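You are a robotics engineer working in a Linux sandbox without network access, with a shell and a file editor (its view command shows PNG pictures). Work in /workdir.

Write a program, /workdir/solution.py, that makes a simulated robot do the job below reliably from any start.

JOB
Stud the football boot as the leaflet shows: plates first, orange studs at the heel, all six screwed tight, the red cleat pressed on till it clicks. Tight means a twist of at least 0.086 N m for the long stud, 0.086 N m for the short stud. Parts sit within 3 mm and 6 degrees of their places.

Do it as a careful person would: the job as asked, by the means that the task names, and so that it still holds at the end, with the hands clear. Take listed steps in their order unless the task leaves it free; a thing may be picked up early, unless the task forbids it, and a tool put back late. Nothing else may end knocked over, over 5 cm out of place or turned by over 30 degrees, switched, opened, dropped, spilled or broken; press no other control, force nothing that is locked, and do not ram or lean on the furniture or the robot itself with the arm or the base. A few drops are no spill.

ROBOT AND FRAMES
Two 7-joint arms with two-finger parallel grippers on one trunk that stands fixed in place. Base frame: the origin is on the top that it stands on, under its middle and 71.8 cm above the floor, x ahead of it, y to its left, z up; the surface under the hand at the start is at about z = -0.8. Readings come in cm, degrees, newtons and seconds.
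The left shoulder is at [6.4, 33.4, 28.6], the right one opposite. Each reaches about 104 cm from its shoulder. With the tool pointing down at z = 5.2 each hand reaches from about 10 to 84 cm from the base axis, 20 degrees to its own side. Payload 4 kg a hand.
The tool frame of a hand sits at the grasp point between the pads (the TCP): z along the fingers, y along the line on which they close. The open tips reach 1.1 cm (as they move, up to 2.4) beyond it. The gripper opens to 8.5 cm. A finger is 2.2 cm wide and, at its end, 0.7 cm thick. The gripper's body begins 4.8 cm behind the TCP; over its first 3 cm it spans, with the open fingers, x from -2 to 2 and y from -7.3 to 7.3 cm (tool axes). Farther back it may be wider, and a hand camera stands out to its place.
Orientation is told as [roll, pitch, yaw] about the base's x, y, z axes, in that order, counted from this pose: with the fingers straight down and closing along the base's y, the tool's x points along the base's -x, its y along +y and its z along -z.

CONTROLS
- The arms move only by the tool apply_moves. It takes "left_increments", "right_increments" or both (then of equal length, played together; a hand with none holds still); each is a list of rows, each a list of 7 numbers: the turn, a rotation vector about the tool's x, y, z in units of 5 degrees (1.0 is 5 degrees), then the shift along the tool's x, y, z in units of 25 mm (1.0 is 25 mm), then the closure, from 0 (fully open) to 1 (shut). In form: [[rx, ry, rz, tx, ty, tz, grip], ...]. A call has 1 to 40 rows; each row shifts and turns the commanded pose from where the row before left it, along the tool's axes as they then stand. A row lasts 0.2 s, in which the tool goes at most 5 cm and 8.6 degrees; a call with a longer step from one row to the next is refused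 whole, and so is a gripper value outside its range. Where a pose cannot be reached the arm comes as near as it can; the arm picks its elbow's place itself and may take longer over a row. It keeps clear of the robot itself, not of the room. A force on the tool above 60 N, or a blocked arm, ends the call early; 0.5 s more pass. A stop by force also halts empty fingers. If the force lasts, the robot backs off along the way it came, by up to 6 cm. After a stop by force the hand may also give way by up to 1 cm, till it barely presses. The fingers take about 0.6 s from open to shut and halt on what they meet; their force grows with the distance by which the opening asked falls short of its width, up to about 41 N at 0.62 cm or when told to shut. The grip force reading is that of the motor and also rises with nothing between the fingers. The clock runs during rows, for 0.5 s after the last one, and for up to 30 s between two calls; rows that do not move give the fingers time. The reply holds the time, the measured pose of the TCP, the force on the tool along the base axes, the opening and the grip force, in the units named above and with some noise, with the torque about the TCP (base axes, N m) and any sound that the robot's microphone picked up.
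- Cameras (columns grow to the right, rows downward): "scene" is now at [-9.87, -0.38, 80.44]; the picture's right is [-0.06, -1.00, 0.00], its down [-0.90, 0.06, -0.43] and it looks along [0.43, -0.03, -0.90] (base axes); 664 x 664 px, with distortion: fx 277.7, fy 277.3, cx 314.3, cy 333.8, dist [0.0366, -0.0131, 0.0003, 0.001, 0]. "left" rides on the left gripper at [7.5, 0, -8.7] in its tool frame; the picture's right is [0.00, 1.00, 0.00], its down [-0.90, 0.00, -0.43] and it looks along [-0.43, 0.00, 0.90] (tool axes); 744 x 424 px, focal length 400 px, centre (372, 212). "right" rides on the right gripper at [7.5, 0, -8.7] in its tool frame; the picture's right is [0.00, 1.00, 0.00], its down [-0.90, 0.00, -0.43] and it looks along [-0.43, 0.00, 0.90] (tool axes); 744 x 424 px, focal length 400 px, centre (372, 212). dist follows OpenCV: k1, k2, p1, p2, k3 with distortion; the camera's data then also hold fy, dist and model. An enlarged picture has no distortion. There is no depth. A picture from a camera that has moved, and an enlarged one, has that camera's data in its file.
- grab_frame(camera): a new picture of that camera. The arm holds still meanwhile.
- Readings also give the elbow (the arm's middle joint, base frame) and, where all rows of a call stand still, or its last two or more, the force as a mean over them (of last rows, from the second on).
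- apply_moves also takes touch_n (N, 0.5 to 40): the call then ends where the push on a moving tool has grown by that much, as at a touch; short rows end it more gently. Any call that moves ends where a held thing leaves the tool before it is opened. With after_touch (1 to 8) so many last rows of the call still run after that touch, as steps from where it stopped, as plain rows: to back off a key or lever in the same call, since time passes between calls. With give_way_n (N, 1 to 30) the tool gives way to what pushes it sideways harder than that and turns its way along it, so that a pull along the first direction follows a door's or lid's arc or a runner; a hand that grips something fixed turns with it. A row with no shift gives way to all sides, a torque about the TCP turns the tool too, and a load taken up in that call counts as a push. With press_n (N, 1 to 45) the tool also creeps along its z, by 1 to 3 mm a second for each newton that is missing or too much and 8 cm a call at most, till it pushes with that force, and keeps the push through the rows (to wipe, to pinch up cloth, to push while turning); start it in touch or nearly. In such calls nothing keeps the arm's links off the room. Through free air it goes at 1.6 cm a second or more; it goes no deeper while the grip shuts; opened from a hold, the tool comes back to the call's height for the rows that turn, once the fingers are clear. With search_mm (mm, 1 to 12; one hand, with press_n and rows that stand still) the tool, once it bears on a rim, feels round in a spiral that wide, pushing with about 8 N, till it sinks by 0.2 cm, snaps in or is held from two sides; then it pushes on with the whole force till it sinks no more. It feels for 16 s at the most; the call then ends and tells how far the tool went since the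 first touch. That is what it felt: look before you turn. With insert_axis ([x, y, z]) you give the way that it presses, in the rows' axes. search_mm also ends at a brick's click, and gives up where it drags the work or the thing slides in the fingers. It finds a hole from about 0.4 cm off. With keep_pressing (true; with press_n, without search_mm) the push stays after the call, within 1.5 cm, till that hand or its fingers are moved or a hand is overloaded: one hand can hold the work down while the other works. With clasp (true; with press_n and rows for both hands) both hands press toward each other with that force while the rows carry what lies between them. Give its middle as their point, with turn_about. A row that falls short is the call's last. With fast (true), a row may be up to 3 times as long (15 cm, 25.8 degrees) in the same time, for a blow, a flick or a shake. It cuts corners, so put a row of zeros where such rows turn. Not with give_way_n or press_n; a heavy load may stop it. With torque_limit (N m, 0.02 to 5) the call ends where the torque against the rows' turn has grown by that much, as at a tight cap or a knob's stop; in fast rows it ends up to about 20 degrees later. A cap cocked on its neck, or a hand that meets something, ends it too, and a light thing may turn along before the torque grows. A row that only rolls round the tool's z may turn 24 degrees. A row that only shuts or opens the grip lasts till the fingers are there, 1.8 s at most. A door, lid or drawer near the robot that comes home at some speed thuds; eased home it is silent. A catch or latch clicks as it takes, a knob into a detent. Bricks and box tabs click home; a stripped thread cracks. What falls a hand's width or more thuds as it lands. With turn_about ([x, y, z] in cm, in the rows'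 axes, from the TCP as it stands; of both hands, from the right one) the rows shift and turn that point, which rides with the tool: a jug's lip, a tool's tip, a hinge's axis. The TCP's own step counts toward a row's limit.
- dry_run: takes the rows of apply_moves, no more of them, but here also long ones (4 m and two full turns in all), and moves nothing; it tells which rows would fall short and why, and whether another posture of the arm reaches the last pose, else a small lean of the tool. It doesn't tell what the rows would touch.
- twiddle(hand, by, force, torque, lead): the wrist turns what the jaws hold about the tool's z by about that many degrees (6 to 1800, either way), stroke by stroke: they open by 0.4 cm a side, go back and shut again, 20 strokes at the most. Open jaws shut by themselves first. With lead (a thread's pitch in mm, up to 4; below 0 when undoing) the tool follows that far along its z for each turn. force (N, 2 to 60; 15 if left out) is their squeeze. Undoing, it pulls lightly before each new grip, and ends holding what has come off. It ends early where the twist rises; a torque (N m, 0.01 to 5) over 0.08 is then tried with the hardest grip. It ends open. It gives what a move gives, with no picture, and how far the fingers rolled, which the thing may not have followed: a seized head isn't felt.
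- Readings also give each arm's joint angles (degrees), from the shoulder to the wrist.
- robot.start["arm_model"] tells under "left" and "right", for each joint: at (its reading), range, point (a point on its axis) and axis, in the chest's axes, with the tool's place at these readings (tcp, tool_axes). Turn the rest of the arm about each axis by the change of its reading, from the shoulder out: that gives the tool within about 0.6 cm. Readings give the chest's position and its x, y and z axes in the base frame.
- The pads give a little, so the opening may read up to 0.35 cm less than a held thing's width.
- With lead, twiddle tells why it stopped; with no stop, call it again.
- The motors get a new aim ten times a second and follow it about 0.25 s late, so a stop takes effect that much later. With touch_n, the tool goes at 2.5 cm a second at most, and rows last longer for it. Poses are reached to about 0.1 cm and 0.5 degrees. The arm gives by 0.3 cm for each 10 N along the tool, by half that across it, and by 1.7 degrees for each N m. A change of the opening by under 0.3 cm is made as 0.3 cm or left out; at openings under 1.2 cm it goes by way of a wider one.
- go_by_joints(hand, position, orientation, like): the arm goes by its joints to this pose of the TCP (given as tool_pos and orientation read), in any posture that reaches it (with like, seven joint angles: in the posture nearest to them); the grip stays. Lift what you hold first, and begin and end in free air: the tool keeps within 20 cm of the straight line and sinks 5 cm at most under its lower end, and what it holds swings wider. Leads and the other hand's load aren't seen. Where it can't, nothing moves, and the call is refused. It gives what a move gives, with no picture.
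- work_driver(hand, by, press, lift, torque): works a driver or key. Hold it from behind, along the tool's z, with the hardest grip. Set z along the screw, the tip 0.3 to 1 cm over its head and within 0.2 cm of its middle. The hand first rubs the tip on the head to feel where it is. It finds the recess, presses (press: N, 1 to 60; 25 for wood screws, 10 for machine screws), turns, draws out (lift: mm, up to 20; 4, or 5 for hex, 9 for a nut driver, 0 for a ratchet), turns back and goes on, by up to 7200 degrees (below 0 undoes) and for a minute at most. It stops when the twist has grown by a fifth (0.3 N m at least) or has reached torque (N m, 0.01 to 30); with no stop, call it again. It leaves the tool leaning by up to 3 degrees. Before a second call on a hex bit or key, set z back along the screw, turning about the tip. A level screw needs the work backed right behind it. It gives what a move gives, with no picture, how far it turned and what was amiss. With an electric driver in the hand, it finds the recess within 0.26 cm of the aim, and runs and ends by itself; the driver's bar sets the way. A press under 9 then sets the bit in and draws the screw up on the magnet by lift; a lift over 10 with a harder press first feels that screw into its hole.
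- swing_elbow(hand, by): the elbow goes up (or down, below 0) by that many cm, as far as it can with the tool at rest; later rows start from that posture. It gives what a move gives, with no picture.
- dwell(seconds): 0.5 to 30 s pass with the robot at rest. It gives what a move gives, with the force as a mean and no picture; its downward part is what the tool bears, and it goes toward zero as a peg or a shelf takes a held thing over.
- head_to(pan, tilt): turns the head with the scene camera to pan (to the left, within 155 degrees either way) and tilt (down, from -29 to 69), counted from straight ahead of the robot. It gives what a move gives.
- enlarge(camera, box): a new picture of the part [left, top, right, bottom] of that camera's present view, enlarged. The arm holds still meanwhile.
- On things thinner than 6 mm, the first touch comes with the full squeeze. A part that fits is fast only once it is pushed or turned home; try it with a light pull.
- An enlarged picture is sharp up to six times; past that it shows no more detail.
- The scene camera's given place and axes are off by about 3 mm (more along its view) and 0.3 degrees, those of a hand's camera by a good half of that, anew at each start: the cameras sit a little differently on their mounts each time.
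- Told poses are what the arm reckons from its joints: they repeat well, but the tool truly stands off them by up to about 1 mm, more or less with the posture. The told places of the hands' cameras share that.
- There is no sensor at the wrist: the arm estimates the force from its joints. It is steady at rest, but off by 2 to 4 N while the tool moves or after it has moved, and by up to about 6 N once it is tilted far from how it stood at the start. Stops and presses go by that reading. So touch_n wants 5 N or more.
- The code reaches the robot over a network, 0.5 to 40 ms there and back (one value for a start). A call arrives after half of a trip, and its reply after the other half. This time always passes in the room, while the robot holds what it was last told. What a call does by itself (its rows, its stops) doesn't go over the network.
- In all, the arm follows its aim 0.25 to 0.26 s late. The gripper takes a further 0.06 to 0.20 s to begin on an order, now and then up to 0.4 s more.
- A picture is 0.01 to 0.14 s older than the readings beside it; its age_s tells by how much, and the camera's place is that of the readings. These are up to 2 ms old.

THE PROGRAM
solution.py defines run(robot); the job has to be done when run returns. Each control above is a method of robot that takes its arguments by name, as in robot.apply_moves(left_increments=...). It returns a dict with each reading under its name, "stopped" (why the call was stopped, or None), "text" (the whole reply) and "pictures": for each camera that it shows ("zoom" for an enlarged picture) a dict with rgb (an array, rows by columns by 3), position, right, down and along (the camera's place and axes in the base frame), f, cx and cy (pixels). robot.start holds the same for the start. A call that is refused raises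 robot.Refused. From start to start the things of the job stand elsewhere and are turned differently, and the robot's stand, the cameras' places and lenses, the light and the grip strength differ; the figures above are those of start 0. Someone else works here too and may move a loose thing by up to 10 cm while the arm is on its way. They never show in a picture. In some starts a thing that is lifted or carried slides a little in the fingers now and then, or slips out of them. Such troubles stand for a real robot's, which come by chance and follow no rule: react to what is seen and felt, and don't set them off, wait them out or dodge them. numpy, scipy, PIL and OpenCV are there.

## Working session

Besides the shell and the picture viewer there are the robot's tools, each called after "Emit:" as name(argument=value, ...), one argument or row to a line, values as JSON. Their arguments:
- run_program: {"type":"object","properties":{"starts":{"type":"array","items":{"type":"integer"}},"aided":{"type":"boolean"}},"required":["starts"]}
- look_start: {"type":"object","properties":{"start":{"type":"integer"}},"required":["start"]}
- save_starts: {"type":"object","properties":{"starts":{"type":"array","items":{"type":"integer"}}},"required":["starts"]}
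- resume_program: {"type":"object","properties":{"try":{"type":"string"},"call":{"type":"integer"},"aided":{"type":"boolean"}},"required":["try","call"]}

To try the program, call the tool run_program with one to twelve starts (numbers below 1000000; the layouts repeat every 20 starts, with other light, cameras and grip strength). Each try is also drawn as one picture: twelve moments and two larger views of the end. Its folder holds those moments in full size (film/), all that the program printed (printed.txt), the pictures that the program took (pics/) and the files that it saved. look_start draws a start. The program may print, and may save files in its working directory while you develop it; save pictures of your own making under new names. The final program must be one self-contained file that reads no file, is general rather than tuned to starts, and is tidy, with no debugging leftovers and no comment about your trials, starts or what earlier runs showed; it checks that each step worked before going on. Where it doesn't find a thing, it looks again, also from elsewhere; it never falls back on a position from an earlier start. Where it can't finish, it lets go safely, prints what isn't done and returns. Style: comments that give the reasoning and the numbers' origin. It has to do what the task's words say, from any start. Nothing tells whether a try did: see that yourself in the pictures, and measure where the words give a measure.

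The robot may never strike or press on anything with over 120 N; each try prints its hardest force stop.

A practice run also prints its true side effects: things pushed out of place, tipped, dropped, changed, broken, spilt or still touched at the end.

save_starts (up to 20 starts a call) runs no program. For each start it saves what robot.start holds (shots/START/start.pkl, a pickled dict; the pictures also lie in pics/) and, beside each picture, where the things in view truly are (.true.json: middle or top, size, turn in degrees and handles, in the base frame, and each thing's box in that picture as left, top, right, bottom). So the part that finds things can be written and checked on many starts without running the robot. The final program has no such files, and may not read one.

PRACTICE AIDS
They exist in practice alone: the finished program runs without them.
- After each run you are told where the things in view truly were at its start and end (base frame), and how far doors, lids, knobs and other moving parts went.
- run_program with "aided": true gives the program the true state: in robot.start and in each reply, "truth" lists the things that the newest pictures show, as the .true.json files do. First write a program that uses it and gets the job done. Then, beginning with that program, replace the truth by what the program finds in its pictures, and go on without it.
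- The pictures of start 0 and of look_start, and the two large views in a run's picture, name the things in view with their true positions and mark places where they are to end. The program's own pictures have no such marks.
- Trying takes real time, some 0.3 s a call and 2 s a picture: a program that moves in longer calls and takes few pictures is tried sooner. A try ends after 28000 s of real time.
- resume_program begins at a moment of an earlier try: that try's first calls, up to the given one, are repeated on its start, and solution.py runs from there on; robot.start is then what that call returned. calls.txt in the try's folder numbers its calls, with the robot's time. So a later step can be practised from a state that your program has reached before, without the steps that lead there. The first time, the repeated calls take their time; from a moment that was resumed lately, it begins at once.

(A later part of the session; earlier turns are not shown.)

```bash
cd /workdir && wc -l src/*.py && cat build.sh && cat src/a_base.py src/c_hand.py
```

```text
   142 src/a_base.py
   286 src/b_fit.py
   254 src/c_hand.py
   115 src/d_things.py
   212 src/e_parts.py
   262 src/f_scene.py
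   229 src/g_plan.py
   120 src/h_spanner.py
   455 src/j_job.py
    36 src/x_collect.py
    65 src/x_log.py
  2176 total
#!/bin/bash
# build.sh dev [extra python]  |  build.sh final
cd /workdir
if [ "$1" = final ]; then cat src/[a-w]_*.py | grep -v '#DEV$' > solution.py
else (cat src/[a-w]_*.py src/x_log.py; echo "STOP=-1; SKIP=()"; echo "$2") > solution.py; fi
python -c "exec(open('solution.py').read())" && wc -l solution.py
import collections
import contextlib
import functools
import itertools
import re

import cv2
import numpy as np
from scipy.optimize import least_squares
from scipy.spatial import ConvexHull
from scipy.spatial.transform import Rotation

UP = np.array([0.0, 0.0, 1.0])
FINGERS_DOWN = np.diag([-1.0, 1.0, -1.0])


class Trouble(Exception):
    """A step did not work; the message says which."""


# ---------------------------------------------------------------- geometry

def unit(v):
    v = np.asarray(v, float)
    return v / np.linalg.norm(v, axis=-1, keepdims=True)


def turn(axis, degrees):
    return Rotation.from_rotvec(unit(axis) * np.radians(degrees)).as_matrix()


def turn_by(vector):
    """Rotation matrix of a rotation vector in degrees."""
    return cv2.Rodrigues(np.radians(np.asarray(vector, float)))[0]


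def turn_between(a, b):
    """Rotation vector (degrees, in a's axes) that takes the axes a to the axes b."""
    return np.degrees(Rotation.from_matrix(a.T @ b).as_rotvec())


def level(heading):
    return np.array([np.cos(np.radians(heading)), np.sin(np.radians(heading)), 0.0])


def heading_of(v):
    return float(np.degrees(np.arctan2(v[1], v[0])))


def wrap(angle, period=360.0):
    return (angle + period / 2) % period - period / 2


def down(yaw):
    """Tool axes with the fingers straight down; the camera looks toward heading yaw."""
    return turn(UP, yaw) @ FINGERS_DOWN


def leaning(lean):
    """Tool axes leant about the closing line; above 0 the camera goes up."""
    return turn([0, 1, 0], lean) @ FINGERS_DOWN


def at_height(p, z):
    return np.array([p[0], p[1], z])


# ---------------------------------------------------------------- the arms

class Chain:
    """Kinematics of one arm, from robot.start["arm_model"]."""

    def __init__(self, model, chest):
        self.zero = np.array(model["at"], float)
        self.low, self.high = np.array(model["range"], float).T
        self.points = np.array(model["point"], float) + chest
        self.axes = unit(model["axis"])
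        self.tcp = np.array(model["tcp"], float) + chest
        self.tool = np.array(model["tool_axes"], float).T

    def forward(self, q):
        """TCP, tool axes, and each joint's point and axis at the angles q."""
        R, t = np.eye(3), np.zeros(3)
        points, axes = np.empty((7, 3)), np.empty((7, 3))
        for i in range(7):
            points[i], axes[i] = R @ self.points[i] + t, R @ self.axes[i]
            step = turn_by(axes[i] * (q[i] - self.zero[i]))
            R, t = step @ R, step @ (t - points[i]) + points[i]
        return R @ self.tcp + t, R @ self.tool, points, axes

    def solve(self, p, R, seed, swivel=0.0):
        """Angles that reach the pose with the third joint at swivel, or None.

        With the third joint at 0 the elbow stands straight above the line from
        shoulder to wrist, well clear of the head's pole and of the table.
        """
        q = np.array(seed, float)
        q[2] = swivel
        free = [0, 1, 3, 4, 5, 6]
        for _ in range(60):
            tcp, tool, points, axes = self.forward(q)
            miss = np.r_[(p - tcp) / 30, cv2.Rodrigues(R @ tool.T)[0].ravel()]
            if np.abs(miss).max() < 1e-3:
                return wrap(q if q[5] > 0 else q * [1, 1, 1, 1, 1, -1, 1] + [0, 0, 0, 0, 180, 0, 180])
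            J = np.vstack([np.cross(axes, tcp - points).T / 30, axes.T])[:, free]
            step = np.degrees(np.linalg.solve(J.T @ J + 1e-4 * np.eye(6), J.T @ miss))
            q[free] += step * min(1.0, 25 / np.abs(step).max())
        return None

    def slack(self, q):
        """Degrees to the nearest joint limit."""
        return float(min((q - self.low).min(), (self.high - q).min()))

    def posture(self, p, R):
        """An elbow-up posture for the pose with room to the joint limits, or None.

        The wrist always bends the same way, so that rows lead from any such posture to any other.
        """
        wrist = p - R[:, 2] * np.linalg.norm(self.tcp - self.points[5])
        base = heading_of(wrist - self.points[0]) * self.axes[0][2]
        best, best_worth = None, -np.inf
        seed = [base, 15, 0, 110, 10, 55, 0]
        for swivel in (0, 20, -20, 40, -40):
            q = self.solve(p, R, seed, swivel)
            if q is None:
                continue
            if swivel == 0:
                seed = q
            worth = min(self.slack(q), 8) - abs(swivel) / 10
            if self.slack(q) > 1 and q[5] > 8 and worth > best_worth:
                best, best_worth = q, worth
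            if best_worth > 6:
                break
        return best

    def lifted(self, q, p, R, z):
        """The posture that q at the pose turns into as the tool rises straight to z, or None."""
        for height in np.linspace(p[2], z, int(abs(z - p[2]) / 8) + 2)[1:]:
            before, q = q, None if q is None else self.solve(at_height(p, height), R, q, q[2])
            if q is None or self.slack(q) < 1 or np.abs(q - before).max() > 50:
                return None
        return q


# ---------------------------------------------------------------- a hand

WIDE_OPEN = 8.5
TIP = 2.45      # the finger tips touch this far beyond the TCP at openings under 3 cm
CRUISE = 33.0   # at this TCP height the tips clear the leaflet, the tallest thing at 26.5 cm
CAMERA = np.array([7.5, 0, -8.7])


def finger_solids(opening):
    """Pads, their backing and the linkage in the tool's frame, as the cameras show them."""
    h = opening / 2
    pad = np.vstack([box([-x, x], [h, h + 0.7], [z])
                     for x, z in ((0.8, TIP), (1.02, TIP - 0.1), (1.1, TIP - 0.3), (1.1, -1.2))])
    backing = box([-1.1, 1.1], [h, h + 1.4], [1.3, -1.2])
    linkage = np.vstack([box([-1.9, 1.9], [h, h + 2.7], [-1.2]), box([-2, 2], [0, 7], [-6.3, -8.2])])
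    return [solid * [1, side, 1] for solid in (pad, backing, linkage) for side in (-1, 1)]


@functools.lru_cache(maxsize=None)
def hand_points(opening):
    """Points all over the hand, up to the wrist; the bulky pieces are taken 0.5 cm larger."""
    pieces = finger_solids(opening) + [
        lathe([(4.2, -7.5), (4.2, -13)], 12), lathe([(5.2, -13), (6.5, -37)], 12),
        box([-5.7, 0], [-2.5, 2.5], [-8.4, -13]),       # the camera's clamp
        box([0, 11], [-3, 3], [-7.5, -12]),             # the camera
        box([0, 8.7], [-5, 5], [-13.3, -17.5])]         # the arm's own camera housing
    return np.vstack([surface_points(solid, spacing)
                      for solid, spacing in zip(pieces, [0.6] * 2 + [1.0] * 2 + [2.5] * 7)])


class Hand:
    """An arm with its gripper and camera.

    p and R are the measured pose; aim_p and aim_R the commanded one, from which rows go on.
    """

    def __init__(self, robot, name):
        self.robot, self.name = robot, name
        self.chain = Chain(robot.start["arm_model"][name], np.array(robot.start["chest position"]))
        self.foot = at_height(self.chain.points[0], 0)
        self.mount, self.white = np.zeros(6), np.ones(3)
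        self.sole = None        # the sole's height as this arm reckons it
        self.clicked = False
        self.read(robot.start)
        self.aim_p, self.aim_R, self.opening = self.p, self.R, WIDE_OPEN

    def read(self, reply):
        def reading(key):
            return np.array(reply[f"{self.name}_{key}"], float)

        self.p, self.q = reading("tool_pos"), reading("joint angles")
        self.R = Rotation.from_euler("xyz", reading("orientation"), True).as_matrix() @ FINGERS_DOWN
        self.gap, self.squeeze = float(reading("finger_gap")), float(reading("gripper_force"))
        self.force = reading("force")
        self.clicked |= bool(re.search("heard.*(snap|click)", reply["text"]))

    def call(self, control, **arguments):
        """Use one of the robot's controls. Tells why it stopped early, if it did."""
        try:
            reply = control(**arguments)
        except self.robot.Refused:
            self.aim_p, self.aim_R = self.p, self.R
            raise
        self.read(reply)
        if reply["stopped"]:
            self.aim_p, self.aim_R = self.p, self.R
        return reply["stopped"]

    def bearing(self, p):
        return heading_of(p - self.foot)

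    def easy_yaw(self, p, near=None):
        """The yaw at p with the last joint in mid-range, or the nearest to it of near and its opposite."""
        middle = self.bearing(p) + 180
        return middle if near is None else middle + wrap(near - middle, 180)

    def reach(self, p):
        return np.linalg.norm((p - self.foot)[:2])

    def play(self, poses, **options):
        """Go through (place, axes, opening) poses, one to a row.

        The arm takes a row's shift in whole tenths of a millimetre; what is left over goes into the next row.
        """
        for first in range(0, len(poses), 40):
            rows = []
            for p, R, opening in poses[first:first + 40]:
                turning, shift = np.round(turn_between(self.aim_R, R), 1), np.round((p - self.aim_p) @ self.aim_R, 2)
                rows.append(np.r_[turning / 5, shift / 2.5, np.clip(1 - opening / WIDE_OPEN, 0, 1)].tolist())
                self.aim_p, self.aim_R = self.aim_p + self.aim_R @ shift, self.aim_R @ turn_by(turning)
                self.opening = opening
            stopped = self.call(self.robot.apply_moves, **{self.name + "_increments": rows}, **options)
            if stopped:
                return stopped
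        return None

    def move(self, p, R=None, step=3.0, opening=None, **options):
        """Go along a straight line. 8 degrees a row stay under the limit of 8.6.

        Something leaving the fingers stops the call but not the move; their opening tells of it.
        """
        R, opening = self.aim_R if R is None else R, self.opening if opening is None else opening
        for _ in range(2):
            whole = turn_between(self.aim_R, R)
            count = int(max(np.linalg.norm(p - self.aim_p) / step, np.linalg.norm(whole) / 8)) + 1
            stopped = self.play([(self.aim_p + (p - self.aim_p) * s, self.aim_R @ turn_by(whole * s), opening)
                                 for s in np.r_[np.arange(1, count + 1) / count, 1]], **options)
            if not stopped or "left the tool" not in stopped:
                break
        return stopped

    def rise(self, by, step=3.0):
        self.move(self.aim_p + by * UP, step=step)

    def settle(self, p, R):
        """Come down to a pose exactly.

        The joints' friction leaves a miss of a millimetre or so, half of it by chance and half by the way
        that the tool last went. So its mean is taken out over some steps that all go down.
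        """
        offset = np.zeros(3)
        for height, gain in ((1.1, 0.7), (0.75, 0.4), (0.45, 0.3), (0.2, 0.25), (0, 0)):
            self.move(p + height * UP + offset, R, step=1.0)
            offset += gain * np.clip(p + height * UP - self.p, -0.5, 0.5)

    def trim(self):
        """Draw the reckoned aim toward the measured pose, so that no error adds up over the job.

        Up to 0.25 cm and 0.7 degrees may be mere friction, and count for less.
        """
        miss, askew = self.p - self.aim_p, turn_between(self.aim_R, self.R)
        self.aim_p = self.aim_p + miss * (0.3 if np.linalg.norm(miss) < 0.25 else 1)
        self.aim_R = self.aim_R @ turn_by(askew * (0.3 if np.linalg.norm(askew) < 0.7 else 1))

    def set_jaws(self, opening):
        self.move(self.aim_p, opening=opening)

    def holds(self, width):
        return abs(self.gap - width) < 0.3

    def feel(self, depth, step=0.05):
        """Go down by up to depth cm (up, below 0); True if something stops the tool on the way.

        The force reading lags, so only slow rows end gently. It also jumps by some newtons when
        the joints turn round, so a stop counts as a touch only when a second push gets no farther.
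        """
        goal, R, left = self.aim_p - depth * UP, self.aim_R, np.inf
        for force in (5, 5, 6, 7, 7, 8):
            stopped = self.move(goal, R, step, touch_n=force)
            if not stopped:
                return False
            if "row's line" in stopped:
                self.aim_p, self.aim_R = at_height(goal, self.p[2]), R
            before, left, step = left, (self.p[2] - goal[2]) * np.sign(depth), 0.05
            if before - left < 0.04:
                break
        return True

    def is_caught(self):
        """Whether the held part resists a gentle push along the closing line, as it does on its post."""
        here = self.aim_p
        return any(self.move(here + way * self.aim_R[:, 1], step=0.05, touch_n=6) for way in (0.45, -0.45, 0))

    def press(self, force):
        """Push straight down with that force, then ease off."""
        self.play([(self.aim_p, self.aim_R, self.opening)] * 10, press_n=force, insert_axis=(-self.aim_R[2]).tolist())
        self.aim_p, self.aim_R = self.p, self.R

    def route(self, start, p, R, goal):
        """The poses that an even run of the joints to goal would pass, but without its sag."""
        ends = [(place - tcp, turn_between(tool, axes)) for place, axes, (tcp, tool, _, _)
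                in ((start, self.aim_R, self.chain.forward(self.q)), (p, R, self.chain.forward(goal)))]

        def pose(s):
            tcp, tool, _, _ = self.chain.forward(self.q + s * (goal - self.q))
            shift, turning = np.average(ends, 0, (1 - s, s))
            return at_height(tcp + shift, start[2] + s * (p[2] - start[2])), tool @ turn_by(turning), self.opening

        tenths = [pose(s) for s in np.linspace(0, 1, 11)]
        rows = 10 * max(max(np.linalg.norm(b[0] - a[0]) / 4, np.linalg.norm(turn_between(a[1], b[1])) / 7.5)
                        for a, b in zip(tenths, tenths[1:]))
        # Where a joint has to go faster than 9 degrees a row, the arm helps out by swinging its elbow.
        count = int(max(rows, np.abs(goal - self.q).max() / 9)) + 1
        return [pose(s) for s in np.r_[np.arange(1, count + 1) / count, 1]]

    def by_joints(self, p, R, goal):
        """Change the arm's posture; the tool may sink by 5 cm on the way, so it goes higher first."""
        self.rise(max(CRUISE + 5 - self.aim_p[2], 0))
        p = at_height(p, max(p[2], CRUISE + 5))
        angles = Rotation.from_matrix(R @ FINGERS_DOWN).as_euler("xyz", True)
        with contextlib.suppress(self.robot.Refused):
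            if not self.call(self.robot.go_by_joints, hand=self.name, position=p.tolist(),
                             orientation=angles.tolist(), like=goal.tolist()):
                self.aim_p, self.aim_R = p, R

    def raise_elbow(self):
        """Rolling the tool makes the elbow creep sideways; swing it back to the top."""
        joints = self.chain.forward(self.q)[2]
        if abs((joints[3] - self.foot) @ level(self.bearing(joints[5]) + 90)) > 6:
            with contextlib.suppress(self.robot.Refused):
                self.call(self.robot.swing_elbow, hand=self.name, by=15)

    def travel(self, p, R, goal):
        """Rise to the height of p, then go across to it through free air, into the posture goal."""
        if goal is None:
            raise Trouble(f"the {self.name} hand cannot reach {np.round(p, 1)}")
        stuck = False
        for _ in range(3):
            if p[2] - self.aim_p[2] > 0.5:
                self.rise(p[2] - self.aim_p[2])
            self.raise_elbow()
            if stuck or abs(goal[2] - self.q[2]) > 80 or goal[5] * self.q[5] < 0:
                self.by_joints(p, R, goal)
            stopped = self.play(self.route(self.aim_p, p, R, goal))
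            if np.linalg.norm(self.p - p) < 1 and np.linalg.norm(turn_between(self.R, R)) < 3:
                return self.trim()
            self.aim_p, self.aim_R, stuck = self.p, self.R, not stopped
        raise Trouble(f"the {self.name} hand did not get to {np.round(p, 1)}")

    def park(self):
        """Wait at the arm's own side, clear of the other arm and of the head camera's view."""
        side = np.sign(self.foot[1])
        place = self.foot + 42 * level(45 * side) + 38 * UP
        if np.linalg.norm(self.aim_p - place) > 1:
            R = down(self.easy_yaw(place))
            self.travel(place, R, self.chain.posture(place, R))

    def look(self, at=None, across=None):
        """A picture from the hand's camera, enlarged to show `across` cm around the point `at`."""
        if at is None:
            picture = self.robot.grab_frame(camera=self.name)["pictures"][self.name]
        else:
            # The camera's place, axes, focal length and picture size are those of the robot's data.
            x, y, z = self.R.T @ (at - self.p) - CAMERA
            depth = 0.903 * z - 0.43 * x
            middle = 400 * np.array([y, -0.903 * x - 0.43 * z]) / depth + [372, 212]
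            half = np.array([372, 212]) * np.clip(400 * across / depth / 424, 1 / 6, 0.95)
            middle = np.clip(middle, half, [744, 424] - half)
            window = np.round(np.r_[middle - half, middle + half]).astype(int).tolist()
            picture = self.robot.enlarge(camera=self.name, box=window)["pictures"]["zoom"]
        view = View(picture, self.mount, self.white)
        # Wide open, the fingers draw back by 1.3 cm.
        back = 1.3 * (self.gap / WIDE_OPEN) ** 3 * self.R[:, 2]
        view.paint(view.free, placed(finger_solids(self.gap), self.R, self.p - back), 0, 0.1 * view.scale(self.p))
        return view


def looking_at(point, yaw, z):
    """Pose at height z from which the camera, 25.5 degrees off the fingers, has the point in its middle."""
    R = down(yaw)
    eye = point + (z - CAMERA[2] - point[2]) * (UP - 0.477 * level(yaw))
    return eye - R @ CAMERA, R
```

```bash
cd /workdir && cat src/g_plan.py src/f_scene.py
```

```text
# ---------------------------------------------------------------- planning grasps

# The head's pole with its foot, and the feet of the arms.
ROBOT_BODY = [box([-8, 8], [-5, 5], [0, 16]), box([-14, 3], [-4, 4], [0, 90])] \
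    + [lathe([(6.5, 0), (6.5, 36)], 8) + [6.4, y, 0] for y in (-33.4, 33.4)]
FOREARM = 7.0   # its radius, with some room


class Obstacles:
    """What a hand has to keep clear of. It may come close to the floors, on which the parts lie."""

    def __init__(self, scene):
        self.table = scene.table
        boards = [placed([shape.solids[0] * [1.01, 1.01, 1]], *scene.pose(shape))[0]
                  for shape in (STUD_BOARD, PLATE_BOARD) if shape in scene.places]
        boot = placed(BOOT_BODY + [solid for part in scene.fitted() for solid in part.solids]
                      + [bounds(pin) for pin in scene.pins()], *scene.pose(SOLE))
        things = [bounds(solid) if len(solid) > 40 else solid for solid in boot]
        if LEAFLET in scene.places:
            things += placed([LEAFLET_BODY], *scene.pose(LEAFLET))
        parts = [solid for kind, spot in scene.loose for solid in scene.loose_solids(kind, spot)]
        self.floors, self.large, parts = ([planes_of(solid) for solid in solids] for solids in
                                          (boards + list(scene.blocks.values()), things + ROBOT_BODY, parts))
        self.things = self.large + parts

    def room(self, p, R, opening, lifts=(0,)):
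        """The hand's least distance from the floors and from the things, at the pose and above it."""
        points = hand_points(opening) @ R.T + p
        floor = min([points[:, 2].min() - self.table] + [distance([planes], points).min() for planes in self.floors])
        room = np.inf
        for lift in lifts:
            if min(floor + 0.1, room) > 0:
                room = min(room, distance(self.things, points + lift * UP).min())
        return floor, room

    def posture(self, hand, p, R):
        """The posture for a pose, if the arm can come straight down to it with its forearm clear."""
        q = hand.chain.posture(p, R)
        if hand.chain.lifted(q, p, R, CRUISE) is None:
            return None
        joints = hand.chain.forward(q)[2]
        return q if distance(self.things, np.linspace(joints[3], joints[5], 10)).min() > FOREARM else None

    def in_sight(self, spot, eye):
        line = spot + np.outer(np.arange(3, 30, 0.5), unit(eye - spot))
        return distance(self.large, line).min() > 1.2


def bounds(solid):
    return box(*zip(solid.min(0), solid.max(0)))


WAY_DOWN = (0, 2, 4, 7, 10, 14, 19)     # heights at which a hand's way down to a pose is checked
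# Leaning so that the camera goes low, the hand meets the table at 47 degrees. The other way it does so
# at 69, but past 40 the arm finds room in few places.
LEAN, FAR_LEAN = 40, 60


class Hold:
    """A way to hold a part: the tool's pose in its frame, before any spin about the part's axis.

    The fingers lean by `lean` about the closing line, and the band that they press lies `offset`
    beside the pads' middle. In a direct hold, which puts the part on the boot, their tips end
    0.1 cm above the band's foot. In any other they reach `depth` past its middle, and the hand first
    sets the part down, leaning by set_lean, so that it comes to lie at the tilt `rest`.
    """

    def __init__(self, kind, grip, lean, offset, depth=None, rest=0, set_lean=0):
        self.grip, self.lean, self.rest, self.set_lean, self.direct = grip, lean, rest, set_lean, depth is None
        self.R = turn(UP, grip.spin) @ leaning(lean)
        self.t = np.mean(grip.band) * UP + self.R @ [offset, 0, (depth or 0) - TIP]
        fingers = np.vstack(placed(finger_solids(grip.width), self.R, self.t))
        if self.direct:
            self.t[2] += grip.band[0] + 0.1 - fingers[:, 2].min()
            self.worth = 20 - abs(lean) / 10 - grip.spin / 90
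            return
        band = box(np.linspace(-0.33, 0.33, 5), [0], np.linspace(*grip.band, 9)) @ turn(UP, -grip.spin)
        x, _, z = ((band - self.t) @ self.R).T
        # The pads' faces end 0.08 cm short of the tips, in corners rounded by 0.32; 0.07 are left for errors.
        inside = np.hypot(np.maximum(abs(x) - 0.78, 0), np.maximum(z - TIP + 0.4, 0)) < 0.25
        covered = inside.mean() * np.ptp(grip.band)
        tipping = abs(wrap(lean - rest - set_lean)) / kind.rests[abs(rest)]
        up = (leaning(set_lean) @ self.R.T)[2]
        self.drop = max((kind.shape.corners @ up).min() - (fingers @ up).min() + 0.04, 0)
        self.worth = (8 - abs(rest) / 11 + 8 * min(covered, 0.55) - 5 * tipping - 5 * self.drop
                      - abs(set_lean) / 60 - 4 * (set_lean > LEAN) - abs(offset))
        if covered < 0.25 or self.drop > 0.45:
            self.worth = -np.inf


@functools.lru_cache(maxsize=None)
def holds_of(kind):
    """The usable holds, best first. A leaning pad holds with its lower corner."""
    holds = [Hold(kind, grip, lean, np.clip(lean / 40, -0.5, 0.5))
             for grip in kind.grips for lean in range(-30, 31, 10)]
    for lean, tilt in itertools.product(range(-180, 180, 10), kind.rests):
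        rest = tilt * np.sign(lean + 0.5)
        for set_lean in {np.clip(lean - rest, -LEAN, most) for most in (LEAN, FAR_LEAN)}:
            if abs(lean - rest - set_lean) <= kind.rests[tilt]:
                holds += [Hold(kind, grip, lean, offset, depth, rest, set_lean) for grip in kind.grips
                          for offset in (0, -0.4, 0.4, -0.7, 0.7) for depth in (0.65, 0.45, 0.3, 0.15)]
    return sorted((hold for hold in holds if hold.worth > -np.inf), key=lambda hold: -hold.worth)


class Grasp:
    """A hold on a part as it lies, spun about the part's axis, with the jaws `play` wider than the part.

    release is the tool's pose for putting the part down again, at first where it lay.
    """

    def __init__(self, part, hold, spin, play):
        self.part, self.hold, self.hand = part, hold, None
        self.width, self.opening = hold.grip.width, hold.grip.width + play
        frame = part.R
        if not isinstance(part.kind, Plate):
            # Count the spin from a level closing line, which meets a lying stud's flats squarely.
            y = unit(np.cross(UP, frame[:, 2])) if 1 < part.tilt < 179 else frame[:, 1]
            frame = np.c_[np.cross(y, frame[:, 2]), y, frame[:, 2]]
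        self.frame = frame @ turn(UP, spin)
        self.release = self.p, self.R = part.t + self.frame @ hold.t, self.frame @ hold.R
        self.lean = np.degrees(np.arccos(np.clip(-self.R[2, 2], -1, 1)))


def all_choices(kind):
    """Every (hold, spin, play), the best holds first."""
    holds = [hold for hold in holds_of(kind) if not (hold.direct and isinstance(kind, Lump))]
    return itertools.product(holds, kind.spins, (1.0, 0.55))


def onward_choices(part):
    """For a part that lies free: at each lean the best (hold, spin, play) that gets it a step further."""
    choices = {}
    for hold, spin in itertools.product(holds_of(part.kind), (0, 180)):
        key = hold.grip, hold.lean, hold.set_lean, spin
        if key not in choices and (hold.direct or abs(hold.rest) < part.tilt - 1):
            grasp = Grasp(part, hold, spin, 1.0)
            if (hand_points(grasp.opening) @ grasp.R[2]).min() + grasp.p[2] > part.bottom + 0.05:
                choices[key] = hold, spin, 1.0
    return list(choices.values())


def strain(hand, q):
    """A mark against postures near the joints' limits, or with the elbow or wrist turned aside."""
    return max(12 - hand.chain.slack(q), 0) / 4 + abs(q[2]) / 30 + abs(q[4]) / 150 + abs(q[6]) / 400


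def nearer_first(hands, spot):
    return sorted(hands, key=lambda hand: hand.reach(spot))


class Planner:
    """Chooses how to take a part. liking(hand, grasp) adds to a grasp's worth."""

    def __init__(self, scene, hands, liking):
        self.scene, self.obstacles, self.hands, self.liking = scene, scene.obstacles(), hands, liking
        self.dead_ends = set()      # (hand, set_lean, rest) for which there is no place to set the part down

    def plan(self, part):
        """The best grasp that leads on, or None."""
        for _ in range(8):
            grasp = self.best_grasp(part, all_choices(part.kind))
            if grasp is None or grasp.hold.direct:
                return grasp
            grasp.release = self.best_release(grasp)
            if grasp.release:
                return grasp
            self.dead_ends.add((grasp.hand, grasp.hold.set_lean, grasp.hold.rest))
        return None

    def best_grasp(self, part, choices, most=-np.inf):
        """The best grasp that one of the hands can get at, or None if none is worth more than `most`."""
        best, postures = None, {}
        for hold, spin, play in choices:
            if hold.worth <= most:
                break
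            grasp = Grasp(part, hold, spin, play)
            worth = hold.worth - grasp.lean / 60 - 2 * abs(grasp.R[2, 1]) - 3 * (1 - play)
            if grasp.lean > FAR_LEAN + 2 or abs(grasp.R[2, 1]) > 0.6 or worth <= most:
                continue
            floor, room = self.obstacles.room(grasp.p, grasp.R, grasp.opening, WAY_DOWN)
            if floor < (-0.1 if hold.direct and part.tilt < 1 else 0) or room < 0.1:
                continue
            worth -= 15 * max(0.08 - floor, 0) + max(2 - room, 0) + 8 * max(0.5 - room, 0)
            # The farther hand has to work close by the other arm.
            for hand, mark in zip(nearer_first(self.hands, part.t), (0, 6)):
                if worth - mark <= most or (hand, hold.set_lean, hold.rest) in self.dead_ends:
                    continue
                key = hand, hold.grip, hold.lean, spin
                if key not in postures:
                    postures[key] = self.obstacles.posture(hand, grasp.p, grasp.R)
                if postures[key] is not None:
                    total = worth - mark - strain(hand, postures[key]) + self.liking(hand, grasp)
                    if total > most:
                        best, most, grasp.hand, grasp.worth = grasp, total, hand, total
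        return best

    def free_spots(self):
        """Places to set a part down: on the bare table along the boot, on the stud board and around it."""
        scene = self.scene
        spots = list(scene.on_boot(box([-6, -2, 2, 6, 10], [-13, 13], [-SOLE_HEIGHT])))
        if STUD_BOARD in scene.places:
            around = [spot for spot in grid(np.zeros(3), 14, 4) if np.abs(spot).max() > 13]
            spots += placed([*grid(BOARD_HEIGHT * UP, 6, 3), *around], *scene.pose(STUD_BOARD))
        return np.array(spots)

    def best_release(self, grasp):
        """The tool's pose that sets the held part down where it can be taken better, or None."""
        obstacles, hand, hold, kind = self.obstacles, grasp.hand, grasp.hold, grasp.part.kind
        spots, options = self.free_spots(), []
        for spot, free in zip(spots, distance(obstacles.things, spots + UP)):
            for heading in range(0, 360, 20) if free > kind.radius + 1.2 else ():
                R = turn(UP, heading) @ leaning(hold.set_lean)
                part = Part(kind, R @ hold.R.T, spot).lying_at(spot + hold.drop * UP)
                p = part.t + part.R @ hold.t
                floor, room = obstacles.room(p, R, grasp.width + 1.5, WAY_DOWN)
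                q = obstacles.posture(hand, p, R) if floor > -0.05 and room > 0.7 else None
                if q is not None:
                    resting = Part(kind, turn(UP, heading) @ leaning(hold.lean - hold.rest) @ hold.R.T, spot)
                    worth = min(room, 3) + min(free, 4) / 2 - strain(hand, q) + 3 * (spot[2] - self.scene.table)
                    options.append((worth, p, R, resting.lying_at(spot)))
        best, most, choices = None, -np.inf, None
        for worth, p, R, resting in sorted(options, key=lambda option: -option[0]):
            choices = choices or onward_choices(resting)
            then = self.best_grasp(resting, choices, most - worth)
            if then:
                best, most = (p, R), worth + then.worth
        return best


# ---------------------------------------------------------------- the table and what is on it

WORK_MIDDLE, WORK_SPAN = np.array([32.0, 0, 0]), (24, 50)   # what the hands can reach, either way
ARCH = np.array([-3.8, 0, 0])   # a stretch of the sole that stays bare


class Site:
    """The place of one part in the boot's frame.

    filled: the part is there; fast: it has been screwed tight or has clicked; done: it has passed all checks.
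    """

    def __init__(self, name, kind, at, plate=None):
        self.name, self.kind, self.at, self.plate = name, kind, np.array(at, float), plate
        self.tries = 0
        self.clear()

    def clear(self):
        self.filled = self.fast = self.done = False
        self.turned = 0.0

    @property
    def to_go(self):
        """How far a stud should still be above its seat, by the degrees that it has been turned."""
        return max(THREAD - self.turned * PITCH / 360, 0) if self.plate else 0

    @property
    def part(self):
        return Part(self.kind, np.eye(3), self.at + self.to_go * UP)


def leaflet_sites():
    """The leaflet's steps in its order: the plates, the cleat, the long studs, the short ones."""
    sites = [Site(plate.name, plate, (plate.x, 0, SEAT)) for plate in (GREEN, BLUE, BLACK)]
    sites.append(Site(CLEAT.name, CLEAT, (0, 0, SEAT)))
    for stud, plate in ((LONG, BLACK), (SHORT, BLUE), (SHORT, GREEN)):
        sites += [Site(f"{which} {stud.name} on the {plate.name}", stud,
                       (plate.x, side * plate.half, SEAT + PLATE_THICKNESS), plate)
                  for which, side in (("first", -1), ("second", 1))]
    return sites


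class Scene:
    """Where the boot, the leaflet, the two boards and the loose parts were last seen."""

    def __init__(self, robot):
        self.robot, self.sites = robot, leaflet_sites()
        self.table = -0.5       # near the robot's own stand, until a finger has felt the sole
        self.places = {}        # shape: x, y, z, heading
        self.loose = []         # (kind, spot) of the patches of colour that may be parts
        self.false = []         # (kind, spot) of those that were something else when seen from near
        self.plates = {}        # kind: the plate as last measured
        self.blocks = {}        # kind: the block on which that plate lay
        self.awkward = []       # a place for each time that a part could not be got
        self.mount, self.white, self.head, self.views = np.zeros(6), None, None, []

    @property
    def boot(self):
        return self.places[SOLE]

    def pose(self, shape):
        return turn(UP, self.places[shape][3]), self.places[shape][:3]

    def on_boot(self, points):
        R, t = self.pose(SOLE)
        return points @ R.T + t

    def fitted(self):
        return [site.part for site in self.sites if site.filled]

    def pins(self):
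        """As much of the posts and the peg as is still bare."""
        pins = [PEG] + [POST + [site.at[0], site.at[1], 0] for site in self.sites if site.plate]
        for part in self.fitted():
            if isinstance(part.kind, Plate):
                foot = [-np.inf, -np.inf, SEAT + PLATE_THICKNESS]
                pins = [np.maximum(pin, foot) if abs(pin[0, 0] - part.t[0]) < 1 else pin for pin in pins]
            else:
                pins = [pin for pin in pins if np.linalg.norm(pin[0] - part.t) > 1.5]
        return pins

    def set_sole(self, z):
        change = z - SOLE_HEIGHT - self.table
        self.table += change
        self.places = {shape: x + [0, 0, change, 0] for shape, x in self.places.items()}

    def white_in(self, view):
        """The colour in which the view shows the white sole."""
        pixels = view.project(self.on_boot(box(np.arange(-5, 3.0), [-1, 1], [0])))
        return np.median(view.sample(view.smooth, pixels), axis=0)

    def turn_head(self, pan, tilt):
        self.robot.head_to(pan=pan, tilt=tilt)
        self.head = View(self.robot.grab_frame(camera="scene")["pictures"]["scene"])

    def look(self, at, across):
        middle, half = self.head.project(at), across / 2 * self.head.scale(at)
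        middle = np.clip(middle, half, len(self.head.free) - half)
        window = np.round(np.r_[middle - half, middle + half]).astype(int).tolist()
        picture = self.robot.enlarge(camera="scene", box=window)["pictures"]["zoom"]
        return View(picture, self.mount, np.ones(3) if self.white is None else self.white)

    def find(self, view, shape, headings, step=0.7):
        """Look for a large thing where it last was, then everywhere. Tells whether it was found."""
        z = self.table + (SOLE_HEIGHT if shape is SOLE else 0)
        searches = [(grid(at_height(WORK_MIDDLE, z), WORK_SPAN, step), headings)]
        if shape in self.places:
            last = self.places[shape]
            searches.insert(0, (grid(last, 2 * step, step), last[3] + np.array([-3, 0, 3])))
        best, most = None, 0
        for places, angles in searches:
            x, share = locate_upright(view, shape, places, angles, step)
            if share > most:
                best, most = x, share
            # The sole's outline is modelled more roughly than the straight edges of the others.
            if most > (0.5 if shape is SOLE else 0.68):
                break
        note("find", len(shape.points), best, most)  #DEV
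        if most > 0.4:
            self.places[shape] = best
        return most > 0.4

    def survey(self):
        """Look over the table with the head; the arms must be out of the way."""
        large = {SOLE: range(0, 360, 4), LEAFLET: range(-60, 61, 2),
                 STUD_BOARD: range(0, 180, 3), PLATE_BOARD: range(0, 180, 3)}
        for pan, tilt in ((0, 62), (-20, 52), (20, 68)):
            if pan or self.head is None:
                self.turn_head(pan, tilt)
            view = self.look(WORK_MIDDLE + [4, 0, 0], 118)
            for shape in list(large):
                if self.find(view, shape, large[shape]):
                    del large[shape]
                    view.paint(view.free, placed(shape.solids, *self.pose(shape)), 0, 2)
            if not large:
                break
        if SOLE in large:
            raise Trouble("the boot is not to be seen")
        if self.white is None:
            self.white = self.white_in(view)
        self.views = [self.look(WORK_MIDDLE + [0, y, 0], 58) for y in (-23, 23)]
        self.loose = []
        for view in self.views:
            self.spot_parts(view)

    def spot_parts(self, view):
        """Add what may be loose parts. The leaflet's drawings, the blue boot and fitted parts are none."""
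        boot = self.pose(SOLE)
        covered = view.paint(np.zeros_like(view.free), placed(BOOT_BODY[:1], *boot))
        if LEAFLET in self.places:
            view.paint(covered, placed([LEAFLET_PRINT], *self.pose(LEAFLET)))
        view.paint(covered, placed(SOLE.solids, *boot), 0)
        for part in self.fitted():
            view.paint(covered, placed(part.solids, *boot), 1, 0.5 * view.scale(boot[1]))
        view.free &= 1 - covered
        for kind in dict.fromkeys(site.kind for site in self.sites if not site.filled):
            pixels = [centroid(mask) for mask in patches(view, kind, self.table)]
            if kind is BLACK:
                pixels = self.dark_plates(view)
            for spot in (spot for pixel in pixels for spot in self.spots_at(view, pixel, kind)):
                known = [at for other, at in self.loose + self.false if other is kind]
                if (np.abs(spot - WORK_MIDDLE)[:2] < np.add(WORK_SPAN, 8)).all() \
                        and all(np.linalg.norm(spot - at) > 1.5 * kind.radius for at in known):
                    self.loose.append((kind, spot))

    def dark_plates(self, view):
        """The table's glare has the black plate's colour too, so that one is told by its outline."""
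        rows, columns = view.free.shape
        middle = view.on_level([columns / 2, rows / 2], self.table + 1.5)
        places = plate_places(view, BLACK, grid(middle, 30, 0.25))
        for kind, spot in self.false:
            if kind is BLACK:
                places = places[np.linalg.norm(places - view.on_level(view.project(spot), middle[2]), axis=1) > 4]
        if len(places) == 0:
            return []
        return [view.project(search_edges(view, BLACK.shape, places, range(0, 180, 6), 0.25)[:3] + 0.4 * UP)]

    def spots_at(self, view, pixel, kind):
        """Where a part seen at that pixel may have its middle: on the sole, on a board or on the table."""
        for shape in (SOLE, STUD_BOARD, PLATE_BOARD):
            if shape in self.places:
                R, t = self.pose(shape)
                top = shape.corners[:, 2].max()
                lift = BLOCK_HEIGHT if shape is PLATE_BOARD and isinstance(kind, Plate) else 0.5 * (shape is SOLE)
                spot = view.on_level(pixel, t[2] + top + lift + 0.5)
                outside = distance(shape.planes, at_height((spot - t) @ R, top)[None])[0]
                if outside < (0.8 if shape is SOLE else 0.01):
                    yield spot
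                if outside < 0.01:
                    return
        yield view.on_level(pixel, self.table + 0.7)

    def likely_spots(self, kind):
        """The spots that may be parts of that kind: those nearest to their board first, the awkward ones last."""
        home = self.places.get(PLATE_BOARD if isinstance(kind, Plate) else STUD_BOARD, self.boot)[:3]

        def order(spot):
            return sum(np.linalg.norm(spot - at) < 2 for at in self.awkward) * 20 + np.linalg.norm(spot - home)

        return sorted((spot for other, spot in self.loose if other is kind), key=order)

    def grounded(self, part):
        """Pictures from above tell a part's height to 0.3 cm only; what it lies on tells it better."""
        levels = self.table + np.array([0, BOARD_HEIGHT, BOARD_HEIGHT + BLOCK_HEIGHT, SOLE_HEIGHT])
        gap = min(levels - part.bottom, key=abs)
        return part.shifted(gap * UP) if abs(gap) < 0.4 else part

    def single_out(self, spot, part):
        """Take a measured part off the list of things in the way.

        The head's camera is off by some millimetres, but by the same for the part as for its
        surroundings: shifting those along tells how much room there truly is beside it.
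        """
        body = [planes_of(np.vstack([solid + z * UP for solid in part.solids for z in (-2, 2)]))]
        self.loose = [(kind, at) for kind, at in self.loose if at is not spot and distance(body, at[None])[0] > 0.6]
        if isinstance(part.kind, Plate):
            self.plates[part.kind] = part
            if part.tilt < 1 and abs(part.t[2] - self.table - BOARD_HEIGHT - BLOCK_HEIGHT) < 0.3:
                self.blocks.setdefault(part.kind, BLOCK @ part.R.T + part.t)
        view = max(self.views, key=lambda view: cv2.countNonZero(part.mask(view)))
        seen = view.coloured(part.kind.colour) & view.paint(np.zeros_like(view.free), part.solids, 1, view.scale(spot))
        expected = part.mask(view)
        if part.kind is BLACK or not 0.4 < cv2.countNonZero(seen) / (cv2.countNonZero(expected) + 1) < 1.6:
            return
        shift = view.on_level(centroid(expected), part.middle[2]) - view.on_level(centroid(seen), part.middle[2])
        note("head shift", shift)  #DEV
        self.places = {shape: x if shape is SOLE else x + np.r_[shift, 0] for shape, x in self.places.items()}
        self.loose = [(kind, at + shift) for kind, at in self.loose]

    def loose_solids(self, kind, spot):
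        """The room that a loose part takes up. A plate that has not been measured may be turned any way."""
        if kind in self.plates and np.linalg.norm((self.plates[kind].middle - spot)[:2]) < 1.5:
            return self.plates[kind].solids
        return [lathe([(kind.radius + 0.2, -0.5), (kind.radius + 0.2, kind.height - 0.3)], 8) + spot]

    def sight_boot(self, view, lift=0.0, doubt=FIXED):
        """The boot's place as a near view shows it, taking it to be higher by lift, give or take doubt; and the share."""
        parts = [solid for site in self.sites if site.done for solid in site.part.solids]
        whole = Shape(SOLE.solids[:2] + self.pins() + parts, spacing=0.15)
        x = search_edges(view, whole, grid(self.boot, 1.5, 0.15) + lift * UP, self.boot[3] + np.arange(-4, 5), 0.15)
        x, shares = fit_edges([(view, whole, upright)], x, [0.3, 0.3, doubt, 1], [0.2, 0.15, 0.1, 0.08])
        return x, np.nan_to_num(shares[0])

    def pin_boot(self, view, sole):
        """Fix the boot's place from near, given the sole's height. Tells whether that worked.

        The fitted parts have some play and the sole's edge is rounded, so the bare posts have the last word.
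        """
        self.set_sole(sole)
        (x, share), pins = self.sight_boot(view), self.pins()
        rough = x  #DEV
        if pins:
            x, _ = fit_edges([(view, Shape(pins, spacing=0.08), upright)], x, [0.04, 0.04, FIXED, 0.1], [0.08, 0.06])
        note("pin", x, x - self.boot, x - rough, share)  #DEV
        if share > 0.45:
            self.places[SOLE] = x
        return share > 0.45

    def obstacles(self):
        return Obstacles(self)
```

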